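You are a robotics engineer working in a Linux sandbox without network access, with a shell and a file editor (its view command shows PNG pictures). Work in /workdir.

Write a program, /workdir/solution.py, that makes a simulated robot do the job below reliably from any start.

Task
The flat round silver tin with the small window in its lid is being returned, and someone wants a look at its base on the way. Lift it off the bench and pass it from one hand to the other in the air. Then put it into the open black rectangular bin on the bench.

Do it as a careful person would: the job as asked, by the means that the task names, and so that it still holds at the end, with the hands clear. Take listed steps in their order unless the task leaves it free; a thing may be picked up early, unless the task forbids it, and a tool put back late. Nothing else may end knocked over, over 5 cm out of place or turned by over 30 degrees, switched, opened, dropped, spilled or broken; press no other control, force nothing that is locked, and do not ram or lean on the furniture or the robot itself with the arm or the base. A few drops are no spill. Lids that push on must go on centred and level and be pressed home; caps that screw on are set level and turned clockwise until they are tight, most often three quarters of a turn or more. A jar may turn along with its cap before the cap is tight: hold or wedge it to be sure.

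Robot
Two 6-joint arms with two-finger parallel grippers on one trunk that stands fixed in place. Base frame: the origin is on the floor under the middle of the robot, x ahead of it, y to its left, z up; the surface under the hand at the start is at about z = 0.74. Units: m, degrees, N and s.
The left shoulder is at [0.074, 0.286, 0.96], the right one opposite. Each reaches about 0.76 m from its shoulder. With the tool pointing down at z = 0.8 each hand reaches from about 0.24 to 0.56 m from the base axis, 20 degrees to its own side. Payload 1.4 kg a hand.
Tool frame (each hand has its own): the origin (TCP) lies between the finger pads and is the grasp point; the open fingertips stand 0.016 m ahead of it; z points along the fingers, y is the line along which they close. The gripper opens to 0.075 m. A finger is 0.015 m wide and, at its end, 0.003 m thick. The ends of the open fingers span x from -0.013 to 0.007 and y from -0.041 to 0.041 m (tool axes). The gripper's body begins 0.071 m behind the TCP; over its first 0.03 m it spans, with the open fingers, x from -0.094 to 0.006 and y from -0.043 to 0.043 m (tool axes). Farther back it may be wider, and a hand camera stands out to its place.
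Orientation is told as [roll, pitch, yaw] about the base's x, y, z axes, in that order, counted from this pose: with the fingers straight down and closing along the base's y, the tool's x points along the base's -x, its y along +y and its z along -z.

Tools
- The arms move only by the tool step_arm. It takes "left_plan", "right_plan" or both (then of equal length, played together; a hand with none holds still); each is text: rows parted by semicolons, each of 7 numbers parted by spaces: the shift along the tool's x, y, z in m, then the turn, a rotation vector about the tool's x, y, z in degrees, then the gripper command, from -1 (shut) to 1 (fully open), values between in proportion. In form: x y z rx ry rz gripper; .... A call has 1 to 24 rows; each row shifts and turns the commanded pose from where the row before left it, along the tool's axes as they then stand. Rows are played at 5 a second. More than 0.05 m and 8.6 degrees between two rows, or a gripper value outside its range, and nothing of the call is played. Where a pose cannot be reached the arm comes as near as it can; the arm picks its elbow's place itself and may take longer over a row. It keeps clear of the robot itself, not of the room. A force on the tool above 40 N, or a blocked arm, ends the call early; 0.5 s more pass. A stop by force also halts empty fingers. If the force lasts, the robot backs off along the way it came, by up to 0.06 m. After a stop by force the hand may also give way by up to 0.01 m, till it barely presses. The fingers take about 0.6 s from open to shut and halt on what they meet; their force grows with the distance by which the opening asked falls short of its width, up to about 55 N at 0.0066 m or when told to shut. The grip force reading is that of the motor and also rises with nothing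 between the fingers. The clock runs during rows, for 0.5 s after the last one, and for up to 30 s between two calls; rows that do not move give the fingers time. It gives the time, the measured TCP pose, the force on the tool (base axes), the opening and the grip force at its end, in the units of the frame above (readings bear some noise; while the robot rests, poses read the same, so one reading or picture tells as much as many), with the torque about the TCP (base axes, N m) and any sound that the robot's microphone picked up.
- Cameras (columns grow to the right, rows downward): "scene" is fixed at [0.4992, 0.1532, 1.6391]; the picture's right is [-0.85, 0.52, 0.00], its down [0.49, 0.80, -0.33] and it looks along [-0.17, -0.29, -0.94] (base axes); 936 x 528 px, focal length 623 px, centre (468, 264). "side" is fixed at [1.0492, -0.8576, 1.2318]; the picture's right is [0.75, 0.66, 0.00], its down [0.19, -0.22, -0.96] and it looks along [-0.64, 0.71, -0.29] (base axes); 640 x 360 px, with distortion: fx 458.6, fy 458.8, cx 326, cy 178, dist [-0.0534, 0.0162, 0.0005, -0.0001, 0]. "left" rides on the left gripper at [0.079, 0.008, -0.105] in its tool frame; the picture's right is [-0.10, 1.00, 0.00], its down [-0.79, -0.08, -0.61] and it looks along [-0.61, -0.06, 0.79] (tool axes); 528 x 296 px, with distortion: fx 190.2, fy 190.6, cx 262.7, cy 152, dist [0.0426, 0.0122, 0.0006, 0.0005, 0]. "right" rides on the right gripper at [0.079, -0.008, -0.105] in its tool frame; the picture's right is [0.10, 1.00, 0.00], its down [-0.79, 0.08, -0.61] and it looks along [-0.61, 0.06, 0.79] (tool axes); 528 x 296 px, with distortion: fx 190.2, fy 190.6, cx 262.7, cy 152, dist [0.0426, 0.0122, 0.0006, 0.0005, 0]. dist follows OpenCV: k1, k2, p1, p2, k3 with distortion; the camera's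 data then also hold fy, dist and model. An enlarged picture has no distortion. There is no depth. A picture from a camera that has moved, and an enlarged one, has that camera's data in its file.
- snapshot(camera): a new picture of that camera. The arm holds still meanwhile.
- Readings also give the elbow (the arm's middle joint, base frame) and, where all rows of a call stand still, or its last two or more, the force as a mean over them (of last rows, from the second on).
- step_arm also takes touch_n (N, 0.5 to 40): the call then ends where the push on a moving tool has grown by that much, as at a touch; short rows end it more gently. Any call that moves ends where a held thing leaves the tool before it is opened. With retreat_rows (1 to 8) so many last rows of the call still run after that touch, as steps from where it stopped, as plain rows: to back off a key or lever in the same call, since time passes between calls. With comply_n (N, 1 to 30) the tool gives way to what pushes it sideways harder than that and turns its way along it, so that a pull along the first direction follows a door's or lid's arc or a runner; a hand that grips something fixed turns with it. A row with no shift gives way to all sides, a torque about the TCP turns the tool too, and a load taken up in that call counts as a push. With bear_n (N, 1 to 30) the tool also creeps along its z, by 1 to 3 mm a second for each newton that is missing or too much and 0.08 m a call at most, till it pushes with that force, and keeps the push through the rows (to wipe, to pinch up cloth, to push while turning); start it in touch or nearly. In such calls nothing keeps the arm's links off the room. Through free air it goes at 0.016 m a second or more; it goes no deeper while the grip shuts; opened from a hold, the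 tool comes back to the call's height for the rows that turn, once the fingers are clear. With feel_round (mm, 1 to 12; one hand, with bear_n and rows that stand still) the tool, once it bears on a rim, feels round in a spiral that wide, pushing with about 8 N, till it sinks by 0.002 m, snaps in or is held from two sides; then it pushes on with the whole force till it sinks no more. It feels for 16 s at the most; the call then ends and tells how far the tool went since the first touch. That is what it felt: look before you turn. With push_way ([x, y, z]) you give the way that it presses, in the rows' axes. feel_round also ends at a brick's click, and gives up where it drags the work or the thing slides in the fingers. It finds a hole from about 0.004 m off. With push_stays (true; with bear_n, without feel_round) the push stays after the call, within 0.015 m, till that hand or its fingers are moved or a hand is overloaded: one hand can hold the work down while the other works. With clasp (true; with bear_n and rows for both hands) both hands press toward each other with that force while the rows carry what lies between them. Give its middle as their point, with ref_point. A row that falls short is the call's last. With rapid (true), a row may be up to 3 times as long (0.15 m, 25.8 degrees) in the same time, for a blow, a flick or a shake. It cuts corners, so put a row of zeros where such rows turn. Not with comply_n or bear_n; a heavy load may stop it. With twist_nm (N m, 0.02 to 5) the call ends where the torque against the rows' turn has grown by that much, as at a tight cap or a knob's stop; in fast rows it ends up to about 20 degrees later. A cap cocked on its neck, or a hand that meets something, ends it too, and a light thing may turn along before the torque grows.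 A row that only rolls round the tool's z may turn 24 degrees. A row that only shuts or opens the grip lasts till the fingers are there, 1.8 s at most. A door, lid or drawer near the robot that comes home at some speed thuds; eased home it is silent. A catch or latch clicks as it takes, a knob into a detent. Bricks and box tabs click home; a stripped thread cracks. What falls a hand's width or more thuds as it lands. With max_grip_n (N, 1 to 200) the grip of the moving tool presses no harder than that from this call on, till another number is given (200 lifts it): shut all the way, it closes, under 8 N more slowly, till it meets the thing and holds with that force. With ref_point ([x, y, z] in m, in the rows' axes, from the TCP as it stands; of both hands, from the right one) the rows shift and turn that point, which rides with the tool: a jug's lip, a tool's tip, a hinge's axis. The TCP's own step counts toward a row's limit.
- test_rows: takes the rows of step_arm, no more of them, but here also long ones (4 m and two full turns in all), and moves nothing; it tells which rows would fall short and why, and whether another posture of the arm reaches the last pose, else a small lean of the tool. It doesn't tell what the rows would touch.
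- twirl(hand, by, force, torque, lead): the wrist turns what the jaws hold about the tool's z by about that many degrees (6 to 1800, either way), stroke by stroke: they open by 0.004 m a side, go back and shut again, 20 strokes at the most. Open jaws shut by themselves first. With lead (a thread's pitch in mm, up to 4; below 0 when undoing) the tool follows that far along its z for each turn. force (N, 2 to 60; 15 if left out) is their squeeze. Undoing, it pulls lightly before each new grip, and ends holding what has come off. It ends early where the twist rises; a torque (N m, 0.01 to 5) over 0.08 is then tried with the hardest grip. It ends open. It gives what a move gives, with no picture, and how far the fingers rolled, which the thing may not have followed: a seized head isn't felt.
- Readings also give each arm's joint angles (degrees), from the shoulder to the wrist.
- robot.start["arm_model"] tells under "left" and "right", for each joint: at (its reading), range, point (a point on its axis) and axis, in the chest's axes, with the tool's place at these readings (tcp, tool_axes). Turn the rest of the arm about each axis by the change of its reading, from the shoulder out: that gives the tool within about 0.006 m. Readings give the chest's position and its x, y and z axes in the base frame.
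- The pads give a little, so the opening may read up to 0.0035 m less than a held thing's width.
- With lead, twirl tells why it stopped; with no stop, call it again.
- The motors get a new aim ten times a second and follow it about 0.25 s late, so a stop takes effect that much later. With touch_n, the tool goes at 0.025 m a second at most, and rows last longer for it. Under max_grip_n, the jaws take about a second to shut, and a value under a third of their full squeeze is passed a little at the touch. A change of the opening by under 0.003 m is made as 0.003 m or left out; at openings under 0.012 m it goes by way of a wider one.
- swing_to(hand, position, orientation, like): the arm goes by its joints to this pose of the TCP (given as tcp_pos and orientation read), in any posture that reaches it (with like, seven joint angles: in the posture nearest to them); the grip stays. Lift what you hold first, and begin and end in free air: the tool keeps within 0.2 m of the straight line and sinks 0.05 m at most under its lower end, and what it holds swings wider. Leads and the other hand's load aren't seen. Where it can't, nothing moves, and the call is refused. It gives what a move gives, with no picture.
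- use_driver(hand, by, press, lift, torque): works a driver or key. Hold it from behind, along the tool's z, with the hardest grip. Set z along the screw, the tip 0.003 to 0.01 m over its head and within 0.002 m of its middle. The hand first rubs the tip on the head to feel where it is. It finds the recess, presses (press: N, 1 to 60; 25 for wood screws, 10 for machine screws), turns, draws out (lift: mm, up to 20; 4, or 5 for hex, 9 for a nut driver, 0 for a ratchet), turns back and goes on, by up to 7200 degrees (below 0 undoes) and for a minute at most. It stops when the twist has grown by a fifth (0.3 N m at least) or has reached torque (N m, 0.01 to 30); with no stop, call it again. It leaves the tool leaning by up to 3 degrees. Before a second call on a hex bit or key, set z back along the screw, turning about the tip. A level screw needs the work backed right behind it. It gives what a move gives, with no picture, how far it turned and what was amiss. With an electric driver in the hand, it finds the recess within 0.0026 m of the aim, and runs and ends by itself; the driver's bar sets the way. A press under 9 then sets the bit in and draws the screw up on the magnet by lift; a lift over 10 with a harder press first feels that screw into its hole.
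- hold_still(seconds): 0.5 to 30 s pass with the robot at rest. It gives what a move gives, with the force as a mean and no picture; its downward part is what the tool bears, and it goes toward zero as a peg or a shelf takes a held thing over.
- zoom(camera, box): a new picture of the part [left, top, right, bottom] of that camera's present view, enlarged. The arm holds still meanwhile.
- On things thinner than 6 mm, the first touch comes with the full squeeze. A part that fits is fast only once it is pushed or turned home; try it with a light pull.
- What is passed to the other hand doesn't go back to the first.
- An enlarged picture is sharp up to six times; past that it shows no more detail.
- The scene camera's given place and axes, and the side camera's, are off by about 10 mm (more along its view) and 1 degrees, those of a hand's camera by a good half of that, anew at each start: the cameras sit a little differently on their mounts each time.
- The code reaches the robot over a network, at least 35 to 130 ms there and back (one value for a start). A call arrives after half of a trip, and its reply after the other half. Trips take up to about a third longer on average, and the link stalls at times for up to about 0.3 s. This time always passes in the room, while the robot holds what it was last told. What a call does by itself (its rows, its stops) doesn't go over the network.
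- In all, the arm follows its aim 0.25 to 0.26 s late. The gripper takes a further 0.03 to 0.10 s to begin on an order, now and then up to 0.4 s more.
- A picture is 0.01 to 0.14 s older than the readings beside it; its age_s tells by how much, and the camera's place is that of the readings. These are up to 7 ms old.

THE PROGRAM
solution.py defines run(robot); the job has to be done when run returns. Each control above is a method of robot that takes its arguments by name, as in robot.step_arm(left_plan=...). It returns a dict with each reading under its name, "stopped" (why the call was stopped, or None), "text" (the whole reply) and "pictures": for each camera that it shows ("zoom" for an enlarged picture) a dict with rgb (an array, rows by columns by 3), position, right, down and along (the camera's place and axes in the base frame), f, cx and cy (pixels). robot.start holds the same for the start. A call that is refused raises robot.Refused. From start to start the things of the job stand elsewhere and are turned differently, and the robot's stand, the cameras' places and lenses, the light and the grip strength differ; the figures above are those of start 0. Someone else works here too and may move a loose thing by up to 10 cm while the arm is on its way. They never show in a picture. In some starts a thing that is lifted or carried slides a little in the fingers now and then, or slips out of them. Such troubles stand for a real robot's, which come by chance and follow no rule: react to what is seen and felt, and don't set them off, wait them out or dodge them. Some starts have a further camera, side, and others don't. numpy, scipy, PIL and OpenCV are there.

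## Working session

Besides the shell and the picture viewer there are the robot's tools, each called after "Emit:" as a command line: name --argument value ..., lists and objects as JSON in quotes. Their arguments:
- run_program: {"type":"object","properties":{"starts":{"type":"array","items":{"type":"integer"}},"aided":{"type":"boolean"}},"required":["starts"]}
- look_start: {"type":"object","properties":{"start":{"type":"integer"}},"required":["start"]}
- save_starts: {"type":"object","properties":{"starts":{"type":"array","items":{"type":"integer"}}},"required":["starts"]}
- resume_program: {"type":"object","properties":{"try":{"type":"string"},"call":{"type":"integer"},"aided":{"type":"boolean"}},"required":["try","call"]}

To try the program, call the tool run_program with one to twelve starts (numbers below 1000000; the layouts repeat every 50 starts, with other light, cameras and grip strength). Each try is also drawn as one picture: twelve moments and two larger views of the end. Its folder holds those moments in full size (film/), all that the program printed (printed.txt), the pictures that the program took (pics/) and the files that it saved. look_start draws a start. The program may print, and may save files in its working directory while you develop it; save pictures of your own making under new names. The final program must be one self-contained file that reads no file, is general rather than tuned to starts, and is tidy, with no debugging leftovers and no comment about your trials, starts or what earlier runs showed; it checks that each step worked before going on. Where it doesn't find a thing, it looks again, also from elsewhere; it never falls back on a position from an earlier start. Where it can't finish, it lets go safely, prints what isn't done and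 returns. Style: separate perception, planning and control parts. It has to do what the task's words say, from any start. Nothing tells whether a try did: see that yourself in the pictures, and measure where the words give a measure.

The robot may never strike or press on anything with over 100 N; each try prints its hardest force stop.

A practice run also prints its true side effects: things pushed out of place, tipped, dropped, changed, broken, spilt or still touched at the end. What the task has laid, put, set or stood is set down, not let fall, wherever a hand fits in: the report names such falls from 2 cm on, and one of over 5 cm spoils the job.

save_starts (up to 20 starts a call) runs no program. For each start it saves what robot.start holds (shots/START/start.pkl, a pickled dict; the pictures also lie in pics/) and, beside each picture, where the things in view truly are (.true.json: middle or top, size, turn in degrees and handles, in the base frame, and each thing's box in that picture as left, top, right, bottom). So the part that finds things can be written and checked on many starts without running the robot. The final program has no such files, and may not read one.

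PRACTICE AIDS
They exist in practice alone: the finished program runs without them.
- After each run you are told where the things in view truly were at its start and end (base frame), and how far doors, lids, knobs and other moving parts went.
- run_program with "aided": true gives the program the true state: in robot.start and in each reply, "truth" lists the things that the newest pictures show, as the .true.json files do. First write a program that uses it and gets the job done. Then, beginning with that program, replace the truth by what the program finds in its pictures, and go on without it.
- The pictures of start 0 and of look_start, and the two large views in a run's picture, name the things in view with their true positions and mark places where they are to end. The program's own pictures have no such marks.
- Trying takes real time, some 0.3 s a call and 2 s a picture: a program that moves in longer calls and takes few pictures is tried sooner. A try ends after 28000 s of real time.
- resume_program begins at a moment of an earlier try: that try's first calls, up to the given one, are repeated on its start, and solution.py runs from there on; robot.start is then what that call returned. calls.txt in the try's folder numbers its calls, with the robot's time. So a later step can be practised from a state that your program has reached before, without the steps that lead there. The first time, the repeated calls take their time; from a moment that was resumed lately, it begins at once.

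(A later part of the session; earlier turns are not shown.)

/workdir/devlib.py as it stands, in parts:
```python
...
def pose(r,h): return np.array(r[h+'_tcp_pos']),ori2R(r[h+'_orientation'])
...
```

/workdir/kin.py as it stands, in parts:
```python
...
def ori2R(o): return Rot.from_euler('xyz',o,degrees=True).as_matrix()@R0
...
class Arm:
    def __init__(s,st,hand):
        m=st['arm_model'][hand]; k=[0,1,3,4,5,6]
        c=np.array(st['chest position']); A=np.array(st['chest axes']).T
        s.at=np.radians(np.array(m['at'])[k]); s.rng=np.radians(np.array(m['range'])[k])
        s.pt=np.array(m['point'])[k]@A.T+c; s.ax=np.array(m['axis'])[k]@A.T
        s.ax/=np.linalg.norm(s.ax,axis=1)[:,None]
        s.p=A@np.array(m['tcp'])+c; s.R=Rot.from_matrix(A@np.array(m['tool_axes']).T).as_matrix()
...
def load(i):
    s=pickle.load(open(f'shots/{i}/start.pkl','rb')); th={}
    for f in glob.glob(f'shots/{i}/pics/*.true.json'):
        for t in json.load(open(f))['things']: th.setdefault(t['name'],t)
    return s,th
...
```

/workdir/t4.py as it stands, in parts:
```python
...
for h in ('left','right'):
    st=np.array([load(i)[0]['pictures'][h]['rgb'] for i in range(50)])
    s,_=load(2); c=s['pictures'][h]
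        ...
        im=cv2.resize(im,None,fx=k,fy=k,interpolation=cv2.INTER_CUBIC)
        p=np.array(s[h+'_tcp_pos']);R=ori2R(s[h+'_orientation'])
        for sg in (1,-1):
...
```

View /workdir/viz/m1.png

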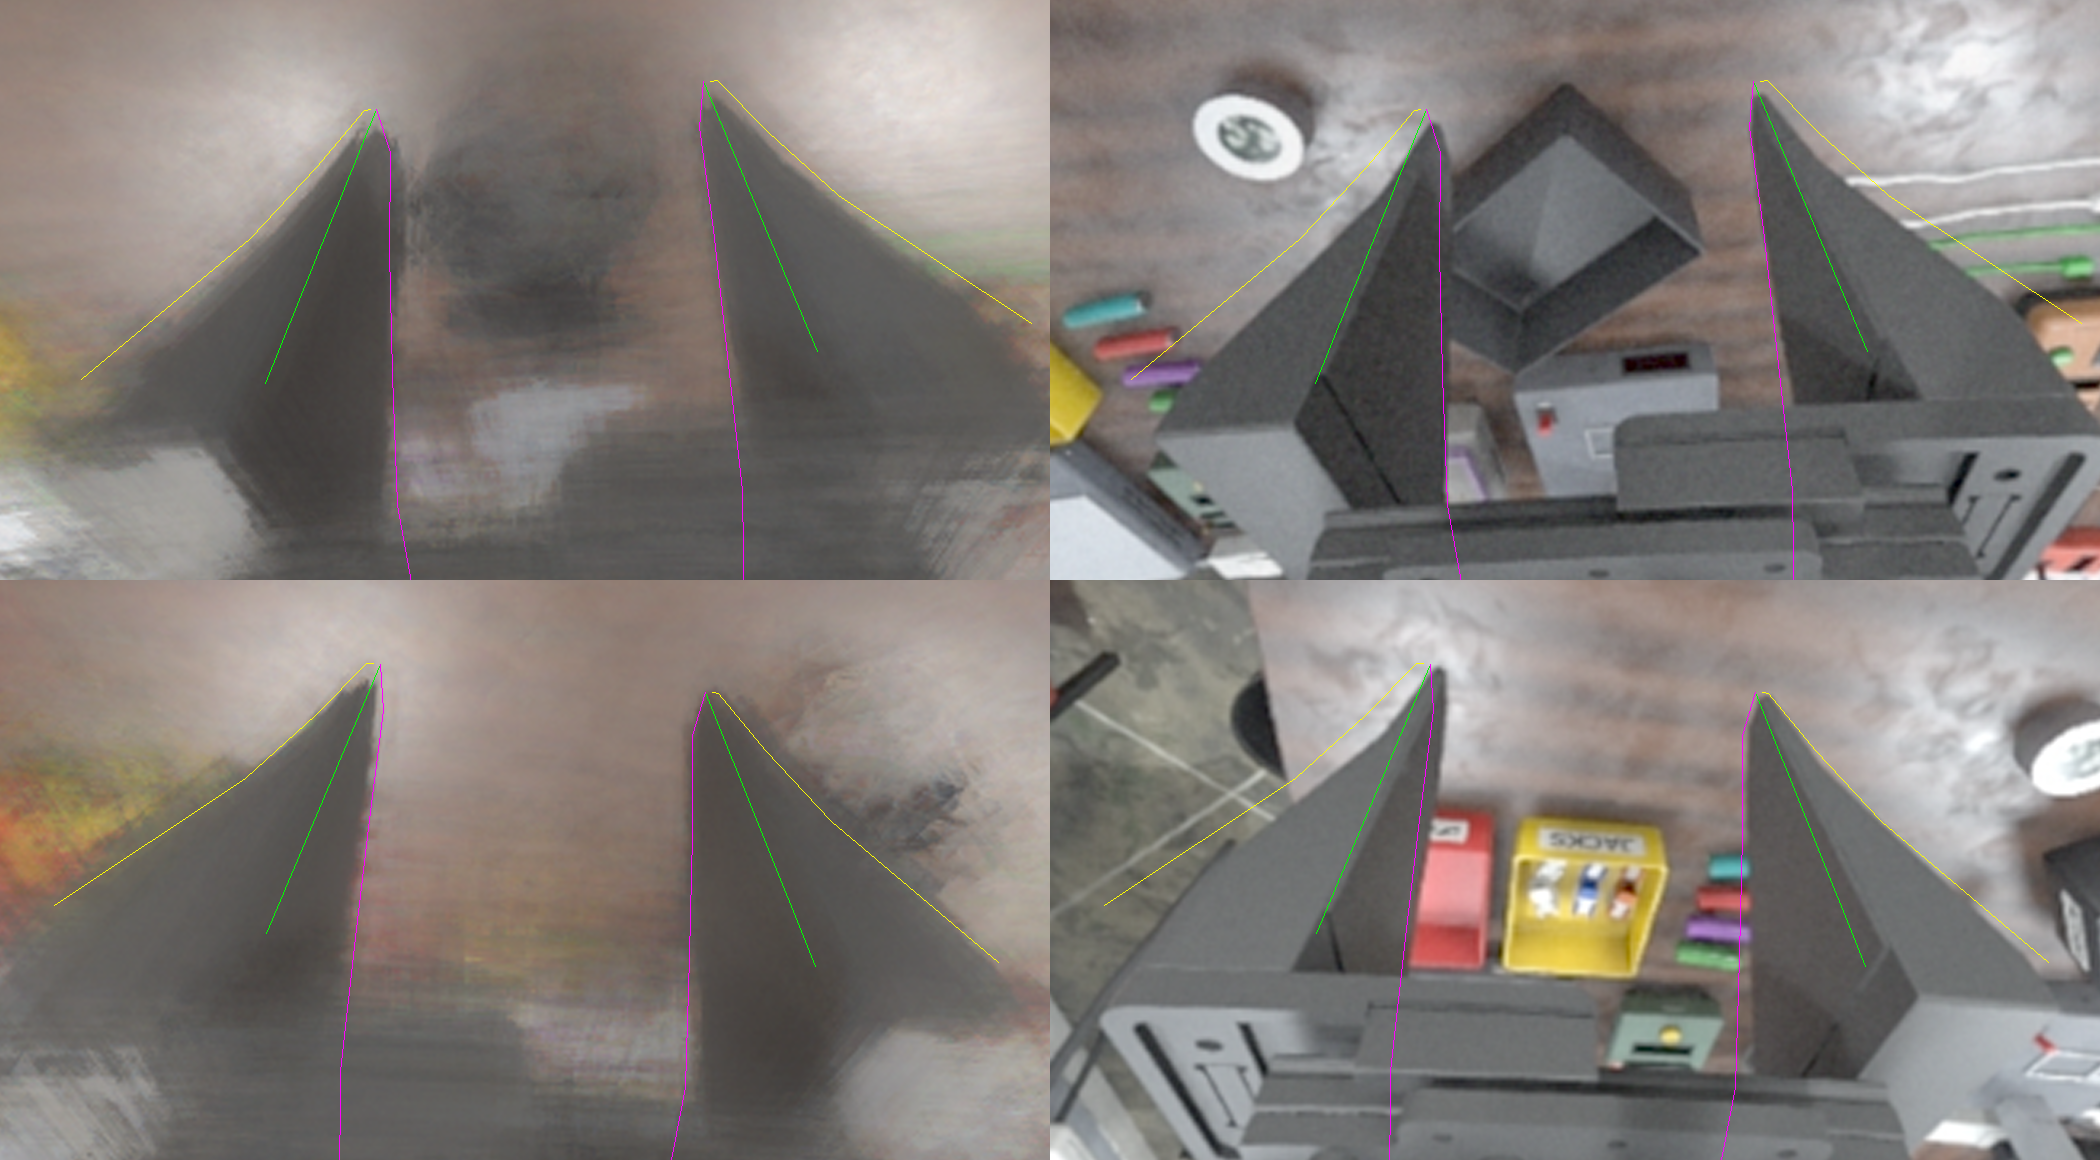

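```bash
cd /workdir; mkdir -p src; cat > src/a_head.py <<'E'
"""Lift the silver tin, show its base, pass it to the other hand and lay it in the black bin."""

from dataclasses import dataclass

import cv2
import numpy as np
from scipy.spatial.transform import Rotation

# Sizes in metres, angles in degrees unless a name says otherwise.
BENCH_Z = 0.74
TIN_RADIUS = 0.033
TIN_HEIGHT = 0.025
WINDOW_RADIUS = 0.0175
BIN_HALF = np.array([0.07, 0.10])
BIN_HEIGHT = 0.07
BIN_WALL = 0.003
BIN_FLOOR = 0.004
FULL_OPENING = 0.075

UP = np.array([0.0, 0.0, 1.0])
POINTING_DOWN = np.diag([-1.0, 1.0, -1.0])


# ======================================================================================
# Geometry
# ======================================================================================

def unit(vectors):
    return vectors / np.linalg.norm(vectors, axis=-1, keepdims=True)


def turn(axes, angles):
    """Rotation matrix (or a stack of them) from angles about fixed axes, such as "z" or "yz"."""
    return Rotation.from_euler(axes, angles, degrees=True).as_matrix()


def turn_by(vector):
    """Rotation matrix from a rotation vector in degrees."""
    return Rotation.from_rotvec(vector, degrees=True).as_matrix()


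def turn_vector(matrix):
    return Rotation.from_matrix(matrix).as_rotvec(degrees=True)


def turn_between(start, end):
    """The smallest rotation that takes one direction to another."""
    return Rotation.align_vectors([end], [start])[0].as_matrix()


def angle_between(a, b):
    return float(np.degrees(np.arccos(np.clip(unit(a) @ unit(b), -1.0, 1.0))))


def bearing(vector):
    return float(np.degrees(np.arctan2(vector[1], vector[0])))


@dataclass(frozen=True)
class Pose:
    """A frame: its origin, and its axes as the columns of a matrix."""

    at: np.ndarray
    axes: np.ndarray

    def __mul__(self, other):
        return Pose(self.outward(other.at), self.axes @ other.axes)

    def inverse(self):
        return Pose(-self.axes.T @ self.at, self.axes.T)

    def outward(self, points):
        """Points of this frame, told in the parent frame."""
        return np.asarray(points) @ self.axes.T + self.at

    def inward(self, points):
        """Points of the parent frame, told in this frame."""
        return (np.asarray(points) - self.at) @ self.axes

    def shifted(self, shift):
        return Pose(self.at + shift, self.axes)

    def nudged(self, change):
        """Shifted by change[:3] and turned about its origin by change[3:], in the parent's axes."""
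        return Pose(self.at + change[:3], turn_by(change[3:]) @ self.axes)

    def toward(self, other, share):
        swing = turn_vector(other.axes @ self.axes.T)
        return self.nudged(share * np.r_[other.at - self.at, swing])

    def gap_to(self, other):
        """Distance and angle to another pose."""
        swing = turn_vector(other.axes @ self.axes.T)
        return float(np.linalg.norm(other.at - self.at)), float(np.linalg.norm(swing))


def upright(x, y, z, yaw=0.0):
    return Pose(np.array([x, y, z], float), turn("z", yaw))
E
cat > fing.py <<'E'
exec(open('src/a_head.py').read())
from kin import load,ori2R
import pickle
np.set_printoptions(precision=2,suppress=True,linewidth=160)
class View:
    def __init__(s,pic):
        s.f=np.array([pic['f'],pic.get('fy',pic['f'])]); s.c=np.array([pic['cx'],pic['cy']])-0.5; s.dist=pic.get('dist')
        s.rgb=pic['rgb']
        log=np.log(cv2.GaussianBlur(s.rgb.astype(np.float32),(0,0),0.7)+20)
        s.tones=np.dstack([log.mean(2),2*(log[...,0]-log[...,1]/2-log[...,2]/2),1.5*(log[...,1]-log[...,2])])
    def pixels(s,P):
        x=P[...,0]/P[...,2];y=P[...,1]/P[...,2]
        if s.dist is not None:
            k1,k2,p1,p2,k3=s.dist; r2=x*x+y*y; m=1+k1*r2+k2*r2*r2+k3*r2**3
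            x,y=x*m+2*p1*x*y+p2*(r2+2*x*x),y*m+p1*(r2+2*y*y)+2*p2*x*y
        return np.stack([x,y],-1)*s.f+s.c
    def sample(s,u):
        m=u.reshape(-1,u.shape[-2],2).astype(np.float32)
        return cv2.remap(s.tones,m,None,cv2.INTER_LINEAR,borderMode=cv2.BORDER_REPLICATE).reshape(u.shape[:-1]+(3,))
OUT=np.array([(6.5,39.5,13),(6.5,42,5),(6.5,44,-5),(6.5,46,-15),(6.5,49,-25),(6.5,52.5,-35),(6.5,56,-45),(6.5,58,-52)])*1e-3
INN=np.array([(-8,37.5,13),(-14,37.5,6),(-22,37.5,-3),(-31,37.5,-13),(-40,37.5,-23),(-50,37.5,-33)])*1e-3
TIP=np.array([6.5,38.5,15])*1e-3
def model(m):
    out=OUT.copy(); out[:,1]+=m[:8]*1e-3; inn=INN.copy(); inn[:,1]+=m[8:14]*1e-3; tip=TIP+[0,0,m[14]*1e-3]
    P=[];T=[]
    for sg in (1,-1):
        S=np.array([1,sg,1])
        for line in (out,inn):
            for a,b in zip(line[:-1],line[1:]):
                for t in (0.17,0.5,0.83): P.append((a+(b-a)*t)*S); T.append(unit(b-a)*S)
        for k in range(3): P.append(tip*S); T.append([0,1,0])
    return np.array(P),np.array(T,float)
def prj(v,mount,P,T):
    u=v.pixels(mount.inward(P)); t=unit(v.pixels(mount.inward(P+1e-4*T))-u); return u,np.stack([-t[...,1],t[...,0]],-1)
data=[]
for h in ('left','right'):
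    Ms=[]
    for i in range(50):
        s,_=load(i); c=s['pictures'][h]; tool=Pose(np.array(s[h+'_tcp_pos']),ori2R(s[h+'_orientation']))
        Ms.append(tool.inverse()*Pose(c['position'],np.array([c['right'],c['down'],c['along']]).T))
    M=Pose(np.mean([m.at for m in Ms],0),Rotation.from_matrix([m.axes for m in Ms]).mean().as_matrix()); print(M.at*1e3,M.axes.T)
    for i in range(50): data.append([h,i,View(load(i)[0]['pictures'][h]),M,np.zeros(6)])
m=np.zeros(15); P,T=model(m)
g=np.stack(np.meshgrid(np.arange(-14,15,1.5),np.arange(-12,13,1.0),np.arange(-20,21,2.),indexing='ij'),-1).reshape(-1,3)*1e-3
for d in data:
    h,i,v,M,x=d; u0,n=prj(v,M,P,T)
    sh=g[:,[1,0,2]]
    u=v.pixels(M.inward(P)[None]-sh[:,None])
    r=np.linalg.norm(v.sample(u+1.5*n)-v.sample(u-1.5*n),axis=-1); sc=(r/(r+0.15)).mean(1)
    x[:3]=M.axes@sh[sc.argmax()]*1e3
def edges(v,u,n,w):
    o=np.arange(-w,w+.01,0.25); q=u[:,None]+o[None,:,None]*n[:,None]
    r=np.linalg.norm(v.sample(q+0.75*n[:,None])-v.sample(q-0.75*n[:,None]),axis=-1)
    k=(r*np.exp(-0.3*(o/w)**2)).argmax(1); return o[k],r[np.arange(len(k)),k]*((k>0)&(k<len(o)-1))
sig=np.array([5,5,5,.6,.6,.6]); S=np.array([1e-3]*3+[1]*3)
for it in range(10):
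    N=15+6*len(data); H=np.zeros((N,N)); b=np.zeros(N); P,T=model(m); dP=[model(m+0.1*e)[0] for e in np.eye(15)]; rs=[]
    for j,(h,i,v,M,x) in enumerate(data):
        Mx=M.nudged(x*S); u,n=prj(v,Mx,P,T); o,r=edges(v,u,n,3.5 if it<4 else 2)
        J=[((v.pixels(Mx.inward(p))-u)*n).sum(1)/0.1 for p in dP]+[((v.pixels(M.nudged((x+0.1*e)*S).inward(P))-u)*n).sum(1)/0.1 for e in np.eye(6)]
        J=np.array(J).T; w=np.minimum(r/0.1,1)/(1+(o/(1.5 if it<4 else .5))**2)/0.5**2
        ix=np.r_[0:15,15+6*j:21+6*j]; H[np.ix_(ix,ix)]+=J.T@(J*w[:,None]); b[ix]+=J.T@(w*o)
        H[ix[15:],ix[15:]]+=1/sig**2; b[ix[15:]]-=x/sig**2; rs.append(np.mean((abs(o)<0.6)&(r>0.05)))
    H[:15,:15]+=np.eye(15)/25; b[:15]-=m/25
    dx=np.linalg.solve(H,b); m+=dx[:15]
    for j,d in enumerate(data): d[4]+=dx[15+6*j:21+6*j]
    print(it,np.mean(rs),np.min(rs),m)
X=np.array([d[4] for d in data]); print('mean',X[:50].mean(0),X[50:].mean(0),'std',X.std(0),'max',abs(X).max(0)); print(np.sort(rs))
Xc=np.array([d[3].axes.T@d[4][:3] for d in data]); print('cam frame std',Xc.std(0),abs(Xc).max(0))
P,T=model(m); outs=[]
for j in list(np.argsort(rs)[:4])+[5,66]:
    h,i,v,M,x=data[j]; k=2.6; im=cv2.resize((255*(v.rgb[:,:,::-1]/255.)**0.6).astype(np.uint8),None,fx=k,fy=k,interpolation=cv2.INTER_CUBIC)
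    for q in (v.pixels(M.nudged(x*S).inward(P))+.5)*k: cv2.circle(im,(int(q[0]),int(q[1])),1,(0,255,255),-1)
    outs.append(im[280:680,330:1030])
cv2.imwrite('viz/m1.png',np.vstack([np.hstack(outs[:3]),np.hstack(outs[3:])]))
print(OUT[:,1]*1e3+m[:8],INN[:,1]*1e3+m[8:14],15+m[14])
E
time python3 fing.py
```

```text
[  79.3     7.76 -104.34] [[-0.1   1.   -0.  ]
 [-0.79 -0.08 -0.61]
 [-0.61 -0.06  0.79]]
[  79.29   -7.74 -104.59] [[ 0.1   1.   -0.  ]
 [-0.79  0.08 -0.61]
 [-0.61  0.06  0.79]]
0 0.29102564102564105 0.16666666666666666 [ 0.54 -0.27 -0.52  0.12  1.09  1.6   2.25  2.41  0.54  0.39  0.65  1.18  1.7   1.87 -0.87]
1 0.7944871794871795 0.47435897435897434 [ 0.56 -0.36 -0.74 -0.29  1.04  1.67  2.42  2.84  0.58  0.41  0.67  1.31  1.88  2.58 -1.18]
2 0.9037179487179486 0.7435897435897436 [ 0.51 -0.44 -0.81 -0.51  0.88  1.54  2.3   2.82  0.66  0.47  0.73  1.4   1.96  2.78 -1.58]
3 0.9157692307692307 0.7948717948717948 [ 0.43 -0.51 -0.85 -0.66  0.72  1.4   2.14  2.72  0.72  0.55  0.78  1.46  2.03  2.87 -1.94]
4 0.9455128205128206 0.8333333333333334 [ 0.45 -0.51 -0.83 -0.68  0.7   1.38  2.12  2.73  0.76  0.61  0.82  1.5   2.07  2.93 -2.02]
5 0.9433333333333332 0.8076923076923077 [ 0.39 -0.58 -0.88 -0.76  0.63  1.3   2.03  2.68  0.75  0.6   0.8   1.5   2.06  2.95 -2.15]
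6 0.9424358974358975 0.8205128205128205 [ 0.37 -0.59 -0.89 -0.78  0.6   1.27  1.99  2.66  0.78  0.62  0.82  1.51  2.08  2.97 -2.21]
7 0.9412820512820512 0.8205128205128205 [ 0.38 -0.59 -0.89 -0.79  0.6   1.26  1.98  2.67  0.79  0.63  0.83  1.53  2.08  2.99 -2.23]
8 0.9414102564102564 0.8333333333333334 [ 0.37 -0.59 -0.89 -0.79  0.57  1.27  1.97  2.67  0.8   0.64  0.84  1.54  2.09  2.99 -2.27]
9 0.9394871794871795 0.8333333333333334 [ 0.36 -0.59 -0.89 -0.79  0.58  1.26  1.97  2.69  0.79  0.63  0.83  1.53  2.09  2.98 -2.25]
mean [ 0.18 -0.15 -1.37 -0.06  0.08 -0.03] [-1.16  0.06  0.03 -0.11 -0.    0.01] std [5.27 3.35 6.05 0.34 0.33 0.3 ] max [13.71 10.18 14.09  1.08  0.84  0.7 ]
[0.83 0.83 0.83 0.85 0.85 0.85 0.86 0.87 0.88 0.88 0.88 0.88 0.88 0.9  0.9  0.91 0.91 0.91 0.91 0.91 0.91 0.91 0.91 0.91 0.92 0.92 0.92 0.92 0.92 0.92 0.92
 0.92 0.92 0.92 0.92 0.92 0.94 0.94 0.94 0.94 0.94 0.94 0.94 0.94 0.94 0.95 0.95 0.95 0.95 0.95 0.95 0.95 0.95 0.95 0.95 0.95 0.95 0.96 0.96 0.96 0.96 0.96
 0.96 0.96 0.96 0.96 0.96 0.96 0.96 0.96 0.96 0.96 0.96 0.97 0.97 0.97 0.97 0.97 0.97 0.97 0.97 0.97 0.97 0.97 0.97 0.97 0.97 0.97 0.97 0.97 0.99 0.99 0.99
 0.99 0.99 1.   1.   1.   1.   1.  ]
cam frame std [3.34 3.56 7.2 ] [ 9.45  8.89 19.38]
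[39.86 41.41 43.11 45.21 49.58 53.76 57.97 60.69] [38.29 38.13 38.33 39.03 39.59 40.48] 12.747897067692582
real	0m13.054s
user	0m13.061s
sys	0m1.240s
```

View /workdir/viz/m1.png

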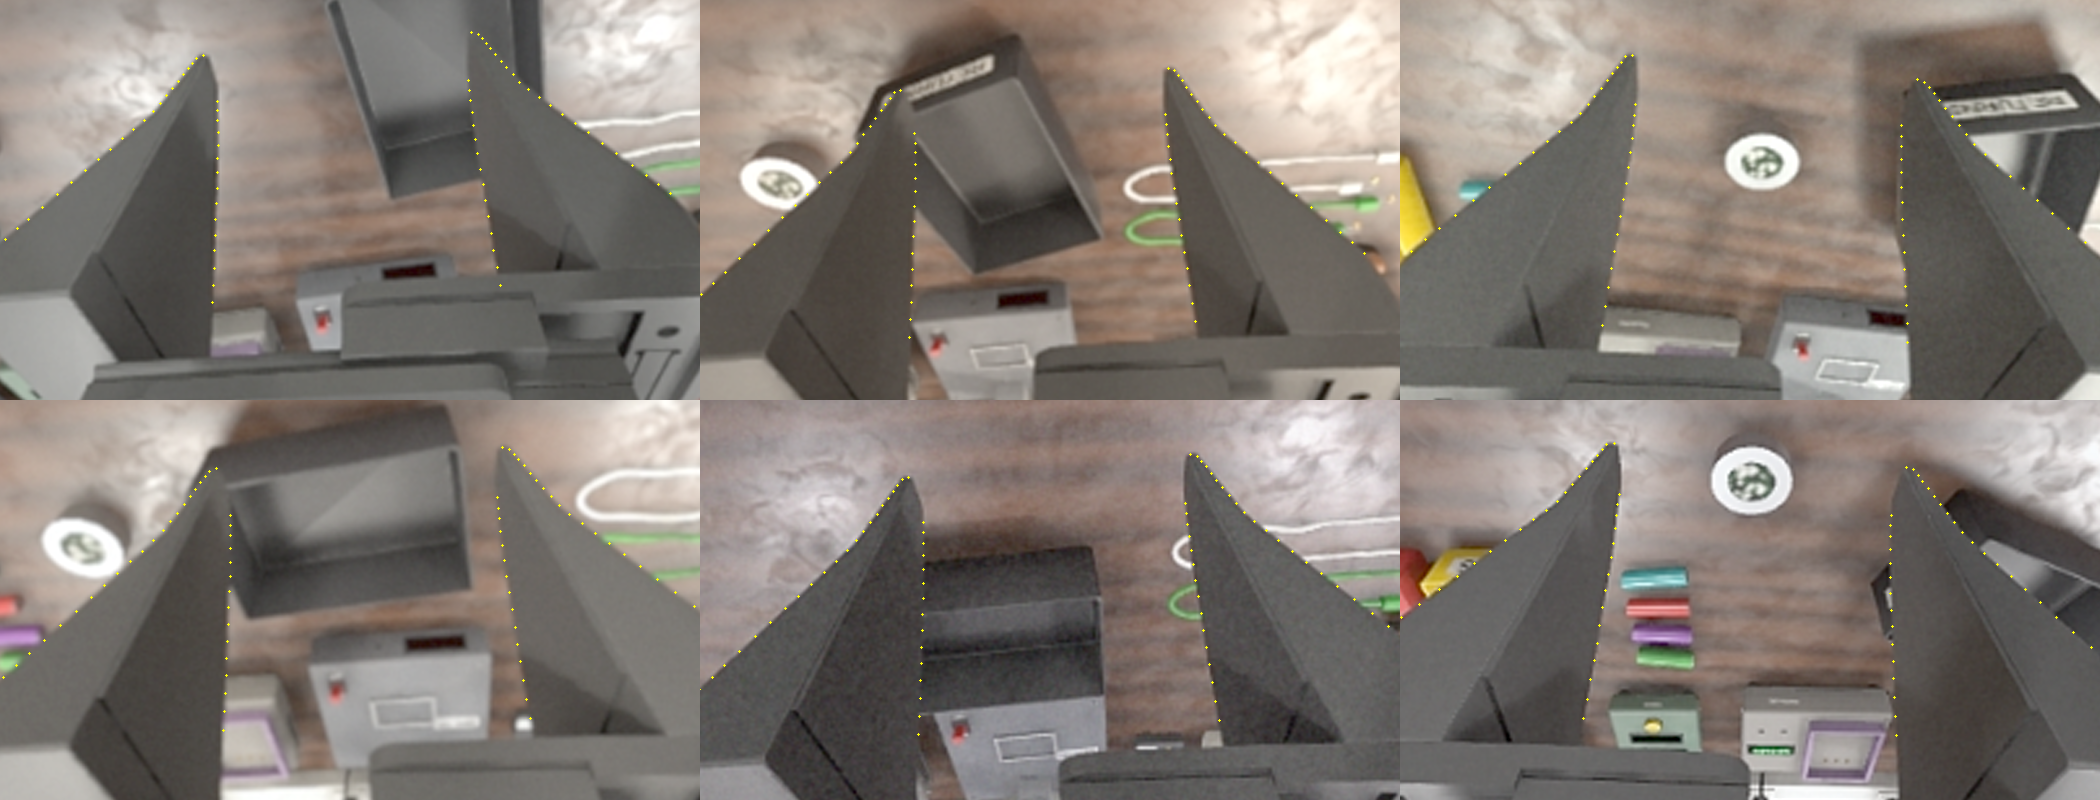

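```bash
cd /workdir; cat > src/b_perception.py <<'E'


# ======================================================================================
# Perception
# ======================================================================================

# The outline of one finger as its hand camera sees it: tool axes, mm, y counted from the pad.
FINGER_BACK = np.array([(6.5, 2.4, 13), (6.5, 3.9, 5), (6.5, 5.6, -5), (6.5, 7.7, -15),
                        (6.5, 12.1, -25), (6.5, 16.3, -35), (6.5, 20.5, -45), (6.5, 23.2, -52)]) / 1000
FINGER_FRONT = np.array([(-8, 0.8, 13), (-14, 0.6, 6), (-22, 0.8, -3), (-31, 1.5, -13),
                         (-40, 2.1, -23), (-50, 3.0, -33)]) / 1000
FINGER_TIP = np.array([6.5, 1.0, 12.7]) / 1000
ALONG_Y = np.array([0.0, 1.0, 0.0])


def camera_pose(picture):
    axes = np.array([picture["right"], picture["down"], picture["along"]], float).T
    return Pose(np.array(picture["position"], float), Rotation.from_matrix(axes).as_matrix())


class View:
    """A picture with its camera's pose. Its tones are log brightness and two colour ratios."""

    def __init__(self, picture, pose):
        self.pose = pose
        self.focal = np.array([picture["f"], picture.get("fy", picture["f"])])
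        self.centre = np.array([picture["cx"], picture["cy"]]) - 0.5
        self.distortion = picture.get("dist")
        logs = np.log(cv2.GaussianBlur(picture["rgb"].astype(np.float32), (0, 0), 0.8) + 15)
        red, green, blue = logs[..., 0], logs[..., 1], logs[..., 2]
        self.tones = np.dstack([logs.mean(axis=2), 2 * red - green - blue, 1.5 * (green - blue)])
        self.hidden = np.zeros(red.shape, np.uint8)

    def pixels(self, points):
        local = self.pose.inward(points)
        depth = np.maximum(local[..., 2], 0.01)
        x, y = local[..., 0] / depth, local[..., 1] / depth
        if self.distortion is not None:
            k1, k2, p1, p2, k3 = self.distortion
            r2 = np.minimum(x * x + y * y, 4.0)
            bulge = 1 + r2 * (k1 + r2 * (k2 + r2 * k3))
            x, y = (x * bulge + 2 * p1 * x * y + p2 * (r2 + 2 * x * x),
                    y * bulge + 2 * p2 * x * y + p1 * (r2 + 2 * y * y))
        return np.stack([x, y], axis=-1) * self.focal + self.centre

    def pixels_per_metre(self, point):
        return self.focal[0] / np.linalg.norm(point - self.pose.at)

    def hide(self, points):
        """Mark the part of the picture that a convex body with these corners covers."""
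        hull = cv2.convexHull(np.round(self.pixels(points)).astype(np.int32))
        cv2.fillConvexPoly(self.hidden, hull, 1)
        cv2.polylines(self.hidden, [hull], True, 1, thickness=5)

    def hide_gripper(self, tool, opening):
        finger = np.vstack([FINGER_BACK, FINGER_FRONT, [(0.0065, 0, -0.06), (-0.093, 0.003, -0.06)]])
        for side in (1, -1):
            self.hide(tool.outward((finger + ALONG_Y * opening / 2) * [1, side, 1]))
        reach = opening / 2 + 0.028
        self.hide(tool.outward([(x, y, z) for x in (0.008, -0.093) for y in (-reach, reach)
                                for z in (-0.054, -0.13)]))

    def read(self, pixels):
        """The tones at these pixels, and whether each is in plain sight."""
        flat = pixels.reshape(-1, 2).astype(np.float32)
        rows = np.resize(flat, (len(flat) // 4096 + 1, 4096, 2))
        tones = cv2.remap(self.tones, rows, None, cv2.INTER_LINEAR, borderMode=cv2.BORDER_REPLICATE)
        hidden = cv2.remap(self.hidden, rows, None, cv2.INTER_NEAREST, borderValue=1)
        return (tones.reshape(-1, 3)[:len(flat)].reshape(pixels.shape[:-1] + (3,)),
                hidden.reshape(-1)[:len(flat)].reshape(pixels.shape[:-1]) == 0)

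    def read_at(self, points):
        return self.read(self.pixels(points))


@dataclass
class Outline:
    """Edge points of a thing. `brighter` points to an edge's bright side, or is zero if unknown."""

    points: np.ndarray
    tangents: np.ndarray
    brighter: np.ndarray

    @staticmethod
    def of(points, tangents, brighter=0.0):
        points = np.asarray(points, float)
        return Outline(points, np.broadcast_to(tangents, points.shape), np.broadcast_to(brighter, points.shape))

    @staticmethod
    def of_line(start, end, count):
        shares = (np.arange(count)[:, None] + 0.5) / count
        return Outline.of(start + shares * (end - start), unit(end - start))

    @staticmethod
    def joined(parts):
        return Outline(*(np.vstack([getattr(part, name) for part in parts])
                         for name in ("points", "tangents", "brighter")))


@dataclass
class Sighting:
    """Where a thing was seen, the share of its outline in sight and the share of that which fits."""

    pose: Pose
    in_sight: float
    fitting: float


def edge_normals(view, pose, outline):
    pixels = view.pixels(pose.outward(outline.points))
    along = unit(view.pixels(pose.outward(outline.points + 1e-4 * outline.tangents)) - pixels + 1e-12)
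    return pixels, np.stack([-along[:, 1], along[:, 0]], axis=-1)


def nearest_edges(view, pose, outline, reach):
    """For each outline point: how many pixels off the best edge lies, how clear it is, if it is in sight."""
    pixels, normals = edge_normals(view, pose, outline)
    toward_bright = view.pixels(pose.outward(outline.points + 1e-4 * outline.brighter)) - pixels
    polarity = np.sign((toward_bright * normals).sum(axis=1))[:, None]
    offsets = np.arange(-np.ceil(reach) - 1, np.ceil(reach) + 1.01, 0.25)
    tones, _ = view.read(pixels[:, None] + offsets[:, None] * normals[:, None])
    steps = tones[:, 8:] - tones[:, :-8]
    offsets = offsets[4:-4]
    strength = np.where(polarity == 0, np.linalg.norm(steps, axis=2), polarity * steps[..., 0])
    peaks = np.zeros_like(strength)
    peaks[:, 1:-1] = strength[:, 1:-1] * ((strength[:, 1:-1] >= strength[:, 2:])
                                          & (strength[:, 1:-1] >= strength[:, :-2]))
    clearness = np.maximum(peaks, 0) / (np.abs(peaks) + 0.12)
    best = np.argmax(clearness * np.exp(-0.6 * (offsets / reach) ** 2), axis=1)
    return offsets[best], clearness[np.arange(len(best)), best], view.read(pixels)[1]


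def fit_outline(view, place, outline_from, spread, reach):
    """Robust fit of a thing's outline to the edges in a view.

    `place` gives the thing's pose for a vector of changes whose likely sizes are `spread`;
    `outline_from` gives its outline for the camera's position in the thing's frame.
    """
    changes = np.zeros(len(spread))
    for window in np.r_[np.geomspace(max(reach, 2.0), 2.0, 7), 2.0, 2.0]:
        pose = place(changes * spread)
        outline = outline_from(pose.inward(view.pose.at))
        pixels, normals = edge_normals(view, pose, outline)
        offsets, clearness, in_sight = nearest_edges(view, pose, outline, window)
        slopes = np.stack([
            ((view.pixels(place((changes + 0.01 * step) * spread).outward(outline.points)) - pixels)
             * normals).sum(axis=1) / 0.01 for step in np.eye(len(spread))], axis=1)
        noise = window / 2.5
        step = np.zeros(len(spread))
        for softness in (2.0, 1.0, 0.6):
            weights = in_sight * clearness / (1 + ((offsets - slopes @ step) / (softness * noise)) ** 2)
            weighted = slopes.T * weights / noise ** 2
            step = np.linalg.solve(weighted @ slopes + np.eye(len(spread)), weighted @ offsets - changes)
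        changes += step
    pose = place(changes * spread)
    offsets, clearness, in_sight = nearest_edges(view, pose, outline_from(pose.inward(view.pose.at)), 2.0)
    fits = in_sight & (np.abs(offsets) <= 1.0) & (clearness > 0.3)
    return Sighting(pose, float(in_sight.mean()), float(fits.sum() / max(in_sight.sum(), 1)))


def grid(*ranges):
    return np.stack(np.meshgrid(*ranges, indexing="ij"), axis=-1).reshape(-1, len(ranges))


def best_apart(scores, places, apart, count):
    """Indices of the highest scores whose places lie some way from each other."""
    scores, chosen = scores.copy(), []
    while len(chosen) < count and len(scores) and scores.max() > 0:
        chosen.append(int(scores.argmax()))
        scores[np.linalg.norm(places - places[chosen[-1]], axis=1) < apart] = 0
    return chosen


def mean_where(values, wanted):
    return (values * wanted).sum(axis=-1) / np.maximum(wanted.sum(axis=-1), 1)


# ---- The hand camera's place on its gripper ------------------------------------------

def finger_outline(opening):
    parts = []
    for side in (1, -1):
        for edge in (FINGER_BACK, FINGER_FRONT):
            corners = (edge + ALONG_Y * opening / 2) * [1, side, 1]
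            parts += [Outline.of_line(a, b, 3) for a, b in zip(corners, corners[1:])]
        parts.append(Outline.of([(FINGER_TIP + ALONG_Y * opening / 2) * [1, side, 1]] * 3, ALONG_Y))
    return Outline.joined(parts)


def find_mount(picture, nominal, opening):
    """The hand camera's true pose in the tool frame, from the fingers in its picture."""
    view = View(picture, Pose(np.zeros(3), np.eye(3)))
    outline = finger_outline(opening)
    _, normals = edge_normals(view, nominal.inverse(), outline)
    shifts = grid(np.arange(-13, 13.1), np.arange(-13.5, 14, 1.5), np.arange(-26, 27, 2.0)) / 1000
    pixels = view.pixels(nominal.inward(outline.points) - shifts[:, None])
    steps = np.linalg.norm(view.read(pixels + 1.5 * normals)[0] - view.read(pixels - 1.5 * normals)[0], axis=2)
    rough = nominal.shifted(nominal.axes @ shifts[np.argmax((steps / (steps + 0.15)).mean(axis=1))])
    fit = fit_outline(view, lambda change: rough.nudged(change).inverse(), lambda _: outline,
                      np.array([0.006] * 3 + [0.5] * 3), 3.5)
    return Sighting(fit.pose.inverse(), fit.in_sight, fit.fitting)


# ---- The tin: its frame lies in its middle, with z out of the face that is seen --------

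def spokes(count):
    angles = np.arange(count) * 2 * np.pi / count
    return np.stack([np.cos(angles), np.sin(angles), np.zeros(count)], axis=1)


def tin_hull(tin):
    return tin.outward(np.vstack([TIN_RADIUS * spokes(16) + side * UP * TIN_HEIGHT / 2 for side in (1, -1)]))


def tin_outline(camera, with_window):
    out, top = spokes(48), UP * TIN_HEIGHT / 2
    along = np.cross(UP, out)
    parts = [Outline.of(TIN_RADIUS * out + top, along, -out)]
    if with_window:
        parts.append(Outline.of(WINDOW_RADIUS * out[::2] + top, along[::2], out[::2]))
    return Outline.joined(parts)


def tin_likeness(view, places, axes, with_window):
    """How much the picture looks like the tin's top face at each of these places (at most 1)."""
    out, top = spokes(16), UP * TIN_HEIGHT / 2
    probes = np.vstack([0.025 * out, 0.041 * out, 0.012 * out[::2], 0.005 * out[::4]]) + top
    tones, in_sight = view.read_at(places[:, None] + probes @ axes.T)
    face, around, middle = np.split(tones[..., 0], [16, 32], axis=1)
    face_seen, around_seen, middle_seen = np.split(in_sight, [16, 32], axis=1)
    level = mean_where(face, face_seen)[:, None]
    stands_out = mean_where(np.tanh((face - around) / 0.25), face_seen & around_seen)
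    uneven = mean_where(np.abs(face - level), face_seen)
    colour = np.abs(mean_where(tones[:, :16, 1], face_seen)) + np.abs(mean_where(tones[:, :16, 2], face_seen))
    window = np.tanh(mean_where(level - middle, middle_seen) / 0.25)
    score = (0.6 * stands_out + 0.4 * window if with_window else stands_out) - 2 * uneven - 0.3 * colour
    return score * ((face_seen & around_seen).mean(axis=1) > 0.4)


def fit_tin(view, rough, spread, with_window=True):
    def place(change):
        return rough * upright(0, 0, 0).nudged(np.r_[change, 0.0])

    return fit_outline(view, place, lambda camera: tin_outline(camera, with_window), spread,
                       0.007 * view.pixels_per_metre(rough.at))


def find_tin(view, places, axes, slant, with_window=True):
    """The tin near one of these places, turned within about `slant` degrees of these axes, or None."""
    places = places[view.read_at(places)[1]]
    if len(places) == 0:
        return None
    scores = tin_likeness(view, places, axes, with_window)
    found = []
    for index in best_apart(scores, places, 0.02, 4):
        fit = fit_tin(view, Pose(places[index], axes), np.array([0.02] * 3 + [slant] * 2), with_window)
        likeness = tin_likeness(view, fit.pose.at[None], fit.pose.axes, with_window)[0]
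        fit.likeness=likeness
        if fit.fitting > 0.65 and fit.in_sight > 0.5 and likeness > 0.3:
            found.append((likeness + fit.fitting, fit))
    return max(found, key=lambda pair: pair[0])[1] if found else None


def bench_places(centre, half_sizes, step, height):
    """A grid of places on the bench."""
    return grid(*(np.arange(mid - half, mid + half + step / 2, step) for mid, half in zip(centre, half_sizes)),
                [BENCH_Z + height])
E
cat > tp1.py <<'E'
import time,sys
exec(open('src/a_head.py').read()+open('src/b_perception.py').read())
from kin import load,ori2R
np.set_printoptions(precision=1,suppress=True,linewidth=160)
for i in range(50):
    s,th=load(i); c=np.array(th['desiccant tin']['centre']); line='%2d'%i
    t=time.process_time()
    v=View(s['pictures']['scene'],camera_pose(s['pictures']['scene']))
    f=find_tin(v,bench_places((0.55,0),(0.35,0.6),0.005,TIN_HEIGHT/2),np.eye(3),1.0)
    line+=' scene %s fit %.2f like %.2f %.1fs'%((f.pose.at-c)*1e3,f.fitting,f.likeness,time.process_time()-t) if f else ' scene NONE'
    for h in ('right','left'):
        pic=s['pictures'][h]; tool=Pose(np.array(s[h+'_tcp_pos']),ori2R(s[h+'_orientation']))
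        t=time.process_time()
        m=find_mount(pic,tool.inverse()*camera_pose(pic),0.075)
        v=View(pic,tool*m.pose); v.hide_gripper(tool,0.075)
        f=find_tin(v,bench_places(c,(0.15,0.15),0.004,TIN_HEIGHT/2),np.eye(3),4.0)
        line+=' | %s m%.2f '%(h,m.fitting)+('%s tilt %.1f fit %.2f/%.2f like %.2f'%((f.pose.at-c)*1e3,angle_between(f.pose.axes[:,2],UP),f.fitting,f.in_sight,f.likeness) if f else 'NONE')
    print(line)
E
python3 tp1.py
```

```text
 0 scene [15.  -1.2 22. ] fit 0.89 like 0.97 0.3s | right m0.97 [ 4.1 -2.  10.9] tilt 1.5 fit 0.93/1.00 like 0.87 | left m0.97 [-13.5   0.5   7.7] tilt 1.7 fit 1.00/1.00 like 0.99
 1 scene [22.1  0.9 47.2] fit 0.89 like 0.95 0.1s | right m1.00 NONE | left m1.00 [-52.2  48.8 -36.3] tilt 7.1 fit 1.00/1.00 like 0.92
 2 scene [19.4 -2.  31.9] fit 0.78 like 0.92 0.1s | right m0.99 [-11.    3.   10.2] tilt 1.5 fit 0.97/1.00 like 0.89 | left m0.99 [-11.9   1.1  10.8] tilt 1.7 fit 0.99/1.00 like 0.97
 3 scene [ 4.5 -5.7  1. ] fit 0.94 like 0.97 0.2s | right m0.97 [-39.6   8.7 -10.5] tilt 2.7 fit 0.99/1.00 like 0.87 | left m0.97 NONE
 4 scene [-3.8  6.1 22.5] fit 0.94 like 0.90 0.2s | right m0.97 NONE | left m0.91 [  0.  -10.   34.2] tilt 4.9 fit 1.00/1.00 like 0.98
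 5 scene [-2.3 19.8 25.3] fit 0.96 like 0.94 0.3s | right m0.94 NONE | left m0.97 NONE
 6 scene [-9.6  4.6 20.7] fit 0.78 like 0.88 0.2s | right m0.97 [ 0.8  4.5 18.5] tilt 3.3 fit 1.00/1.00 like 0.93 | left m0.99 [ 4.2  3.8 19.7] tilt 4.1 fit 1.00/0.79 like 0.96
 7 scene [-14.    0.6  22.6] fit 1.00 like 0.97 0.2s | right m0.99 NONE | left m0.94 NONE
 8 scene [ 1.  11.1 13. ] fit 0.90 like 0.96 0.2s | right m0.95 [ 0.3 -4.1 15.5] tilt 2.1 fit 1.00/1.00 like 0.99 | left m0.99 [-11.4   0.6  10.8] tilt 2.1 fit 1.00/1.00 like 0.93
 9 scene [ 1.8 -3.7 17.4] fit 0.90 like 0.97 0.2s | right m0.97 [-9.2 27.9 26. ] tilt 6.6 fit 0.95/0.81 like 0.91 | left m0.95 NONE
10 scene [-18.7  -3.8  16.1] fit 0.82 like 0.76 0.2s | right m0.97 NONE | left m0.94 NONE
11 scene [ 5.8  8.3 26.3] fit 0.96 like 0.93 0.2s | right m0.96 NONE | left m1.00 [ 2.3 14.  11.4] tilt 2.3 fit 1.00/1.00 like 0.95
12 scene [ 1.5  5.2 25.5] fit 0.85 like 0.67 0.2s | right m1.00 [  9.  -28.4  -0.7] tilt 2.4 fit 0.92/1.00 like 0.87 | left m1.00 [ 4.7 -2.2 18.1] tilt 3.5 fit 0.99/1.00 like 0.94
13 scene [-0.2  0.4  2.9] fit 0.76 like 0.89 0.2s | right m0.96 [11.1  0.7 30.6] tilt 6.1 fit 0.99/1.00 like 0.88 | left m1.00 NONE
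14 scene [10.9  4.   6.6] fit 0.83 like 0.96 0.2s | right m1.00 [-23.4  22.3   7.3] tilt 1.8 fit 1.00/1.00 like 0.88 | left m0.97 NONE
15 scene [-0.2 -9.1 29.6] fit 0.99 like 0.97 0.2s | right m0.97 NONE | left m0.96 [-81.6   0.2  -3.9] tilt 2.2 fit 0.89/0.64 like 0.89
16 scene [7.9 5.5 9. ] fit 0.86 like 0.96 0.2s | right m0.96 [-7.  12.6  6.4] tilt 1.2 fit 1.00/1.00 like 0.93 | left m0.99 [-3.9 21.4  1.1] tilt 0.6 fit 1.00/1.00 like 0.91
17 scene [20.1 16.5 44.3] fit 0.89 like 0.90 0.2s | right m0.99 [-12.1  12.5   6.8] tilt 4.5 fit 0.97/1.00 like 0.94 | left m0.99 NONE
18 scene [-1.7 -5.4 26.3] fit 0.81 like 0.93 0.2s | right m0.96 [-12.1   3.5   6.6] tilt 3.9 fit 1.00/1.00 like 0.87 | left m1.00 NONE
19 scene [-25.2   1.8  24.1] fit 0.89 like 0.94 0.3s | right m0.99 [10.8 27.2 14.7] tilt 3.3 fit 0.99/1.00 like 0.89 | left m0.96 [-1.1  6.2 16. ] tilt 2.4 fit 0.97/1.00 like 0.90
20 scene [ -1.7 -20.6  10.8] fit 0.85 like 0.95 0.2s | right m0.99 [-12.2  -3.6  10.3] tilt 1.3 fit 1.00/1.00 like 0.91 | left m0.99 [-13.  -10.2   9.5] tilt 3.7 fit 0.98/0.75 like 0.97
21 scene [-19.   -5.5  25.5] fit 0.94 like 0.97 0.3s | right m0.95 NONE | left m0.96 NONE
22 scene [-1.5 17.7 -4. ] fit 0.81 like 0.90 0.2s | right m0.96 [ 3.   1.4 22.5] tilt 3.7 fit 0.99/1.00 like 0.83 | left m0.96 NONE
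23 scene [-10.9   2.4  35.8] fit 0.88 like 0.89 0.1s | right m0.96 [-23.5  -5.2   4.1] tilt 1.8 fit 0.99/1.00 like 0.88 | left m0.92 [14.4  6.6  7.6] tilt 4.2 fit 0.98/0.82 like 0.96
24 scene [ 15.2 -13.3  42.9] fit 0.96 like 0.90 0.1s | right m0.99 NONE | left m0.97 [ 23.  -12.2   8.3] tilt 5.5 fit 1.00/0.60 like 0.95
25 scene [3.8 6.1 4.6] fit 0.71 like 0.92 0.2s | right m0.97 [-16.6  13.2  24.8] tilt 4.5 fit 0.99/1.00 like 0.82 | left m0.97 [  0.3 -25.4  25.4] tilt 5.8 fit 0.98/0.83 like 0.96
26 scene [ 3.3 -1.  28.6] fit 0.83 like 0.96 0.2s | right m0.97 [-12.6 -36.9   2.8] tilt 2.0 fit 1.00/1.00 like 0.91 | left m1.00 NONE
27 scene [ -5.2 -12.9  22.6] fit 0.79 like 0.97 0.2s | right m0.99 [16.7  4.1 23.1] tilt 5.9 fit 1.00/1.00 like 0.83 | left m0.95 [-0.5 29.1 -6.3] tilt 0.8 fit 1.00/1.00 like 0.96
28 scene [ 1.7 -0.4  3.7] fit 0.96 like 0.94 0.1s | right m0.97 [-16.8  11.4   8.3] tilt 0.4 fit 0.97/1.00 like 0.88 | left m0.96 NONE
29 scene [-7.4 -9.8 43.6] fit 0.94 like 0.91 0.2s | right m0.92 [-7.1 -5.1 17.4] tilt 1.9 fit 1.00/1.00 like 0.93 | left m0.92 [ 4.7 -9.3  5.4] tilt 3.8 fit 1.00/0.62 like 0.95
30 scene [13.4 16.3 14.7] fit 0.89 like 0.90 0.1s | right m0.97 [-10.5   0.6   6.6] tilt 2.8 fit 0.99/1.00 like 0.79 | left m0.99 NONE
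31 scene [-5.5 -4.2 20.8] fit 0.85 like 0.95 0.2s | right m1.00 NONE | left m1.00 [  0.1 -28.1   5.7] tilt 4.9 fit 0.98/0.60 like 0.93
32 scene [26.2 11.  19.6] fit 0.85 like 0.93 0.2s | right m0.99 [ 2.1 19.3 10.3] tilt 2.1 fit 0.97/1.00 like 0.92 | left m0.99 [-18.3  -5.6  16.5] tilt 2.8 fit 0.99/1.00 like 0.95
33 scene [-27.3  32.3   5.2] fit 0.99 like 0.97 0.2s | right m0.96 [-30.7  -3.4  -5.9] tilt 3.4 fit 0.97/1.00 like 0.81 | left m1.00 NONE
34 scene [-3.  -2.1 30.7] fit 1.00 like 0.95 0.2s | right m0.97 NONE | left m0.99 NONE
35 scene [-10.    4.   17.9] fit 0.90 like 0.84 0.2s | right m0.97 [-14.8  -3.    8.6] tilt 1.3 fit 1.00/1.00 like 0.95 | left m1.00 [-9.7 11.2  3.6] tilt 0.7 fit 0.97/1.00 like 0.90
36 scene [-21.3  -2.9  34.9] fit 0.76 like 0.93 0.2s | right m0.99 NONE | left m1.00 NONE
37 scene [-16.1  11.1  13.4] fit 0.88 like 0.89 0.2s | right m0.99 [ 0.7 16.9 26.9] tilt 5.7 fit 1.00/1.00 like 0.87 | left m0.97 [-22.8 -11.1   4.2] tilt 2.5 fit 1.00/0.68 like 0.89
38 scene [-8.9 29.3  0.9] fit 0.92 like 0.96 0.2s | right m0.96 NONE | left m0.94 [-20.4  32.   -9.3] tilt 2.0 fit 1.00/0.96 like 0.97
39 scene [10.  -4.4  3.2] fit 0.89 like 0.97 0.2s | right m0.95 [ -2.5 -16.9  24.8] tilt 5.0 fit 0.92/1.00 like 0.67 | left m0.99 NONE
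40 scene [24.   8.9 16.8] fit 0.76 like 0.93 0.2s | right m0.99 [-9.6 18.4 11.3] tilt 2.4 fit 0.96/1.00 like 0.89 | left m1.00 [-23.6 -24.8  28.6] tilt 4.9 fit 1.00/1.00 like 0.95
41 scene [  1.9 -14.   18.2] fit 0.83 like 0.92 0.2s | right m0.95 [-33.7 -43.    3.3] tilt 2.0 fit 1.00/1.00 like 0.82 | left m0.96 NONE
42 scene [ -0.7 -15.3  15.4] fit 0.88 like 0.90 0.2s | right m0.94 NONE | left m0.97 NONE
43 scene [-2.5 -8.1 13.7] fit 0.83 like 0.98 0.3s | right m0.99 [26.1 31.2 19.8] tilt 1.4 fit 1.00/0.54 like 0.86 | left m0.99 NONE
44 scene [ 28.6 -18.   40.9] fit 0.93 like 0.96 0.2s | right m0.99 [-13.7   7.3   8.6] tilt 0.9 fit 1.00/1.00 like 0.95 | left m0.90 [ 6.   3.2 15.5] tilt 3.0 fit 1.00/1.00 like 0.94
45 scene [ -5.2 -18.6  39.5] fit 0.92 like 0.91 0.2s | right m0.99 [-5.4 -5.1  8.2] tilt 1.4 fit 0.99/1.00 like 0.92 | left m0.99 NONE
46 scene [-12.5   8.2  31.7] fit 0.85 like 0.92 0.2s | right m0.94 [-22.3  -8.7   3.3] tilt 0.7 fit 0.97/0.93 like 0.84 | left m0.97 NONE
47 scene [28.7  1.7  6.3] fit 0.86 like 0.90 0.2s | right m0.97 [-0.7 16.4 35.7] tilt 4.9 fit 1.00/1.00 like 0.83 | left m0.96 NONE
48 scene [ 7.3 -3.4 30.5] fit 0.90 like 0.86 0.2s | right m0.95 NONE | left m0.96 NONE
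49 scene [-25.  -24.8  11.6] fit 0.75 like 0.93 0.2s | right m0.99 [-0.7 -6.3  2.3] tilt 1.8 fit 1.00/0.61 like 0.95 | left m0.97 [-21.2 -38.   40.9] tilt 7.2 fit 1.00/1.00 like 0.97
```

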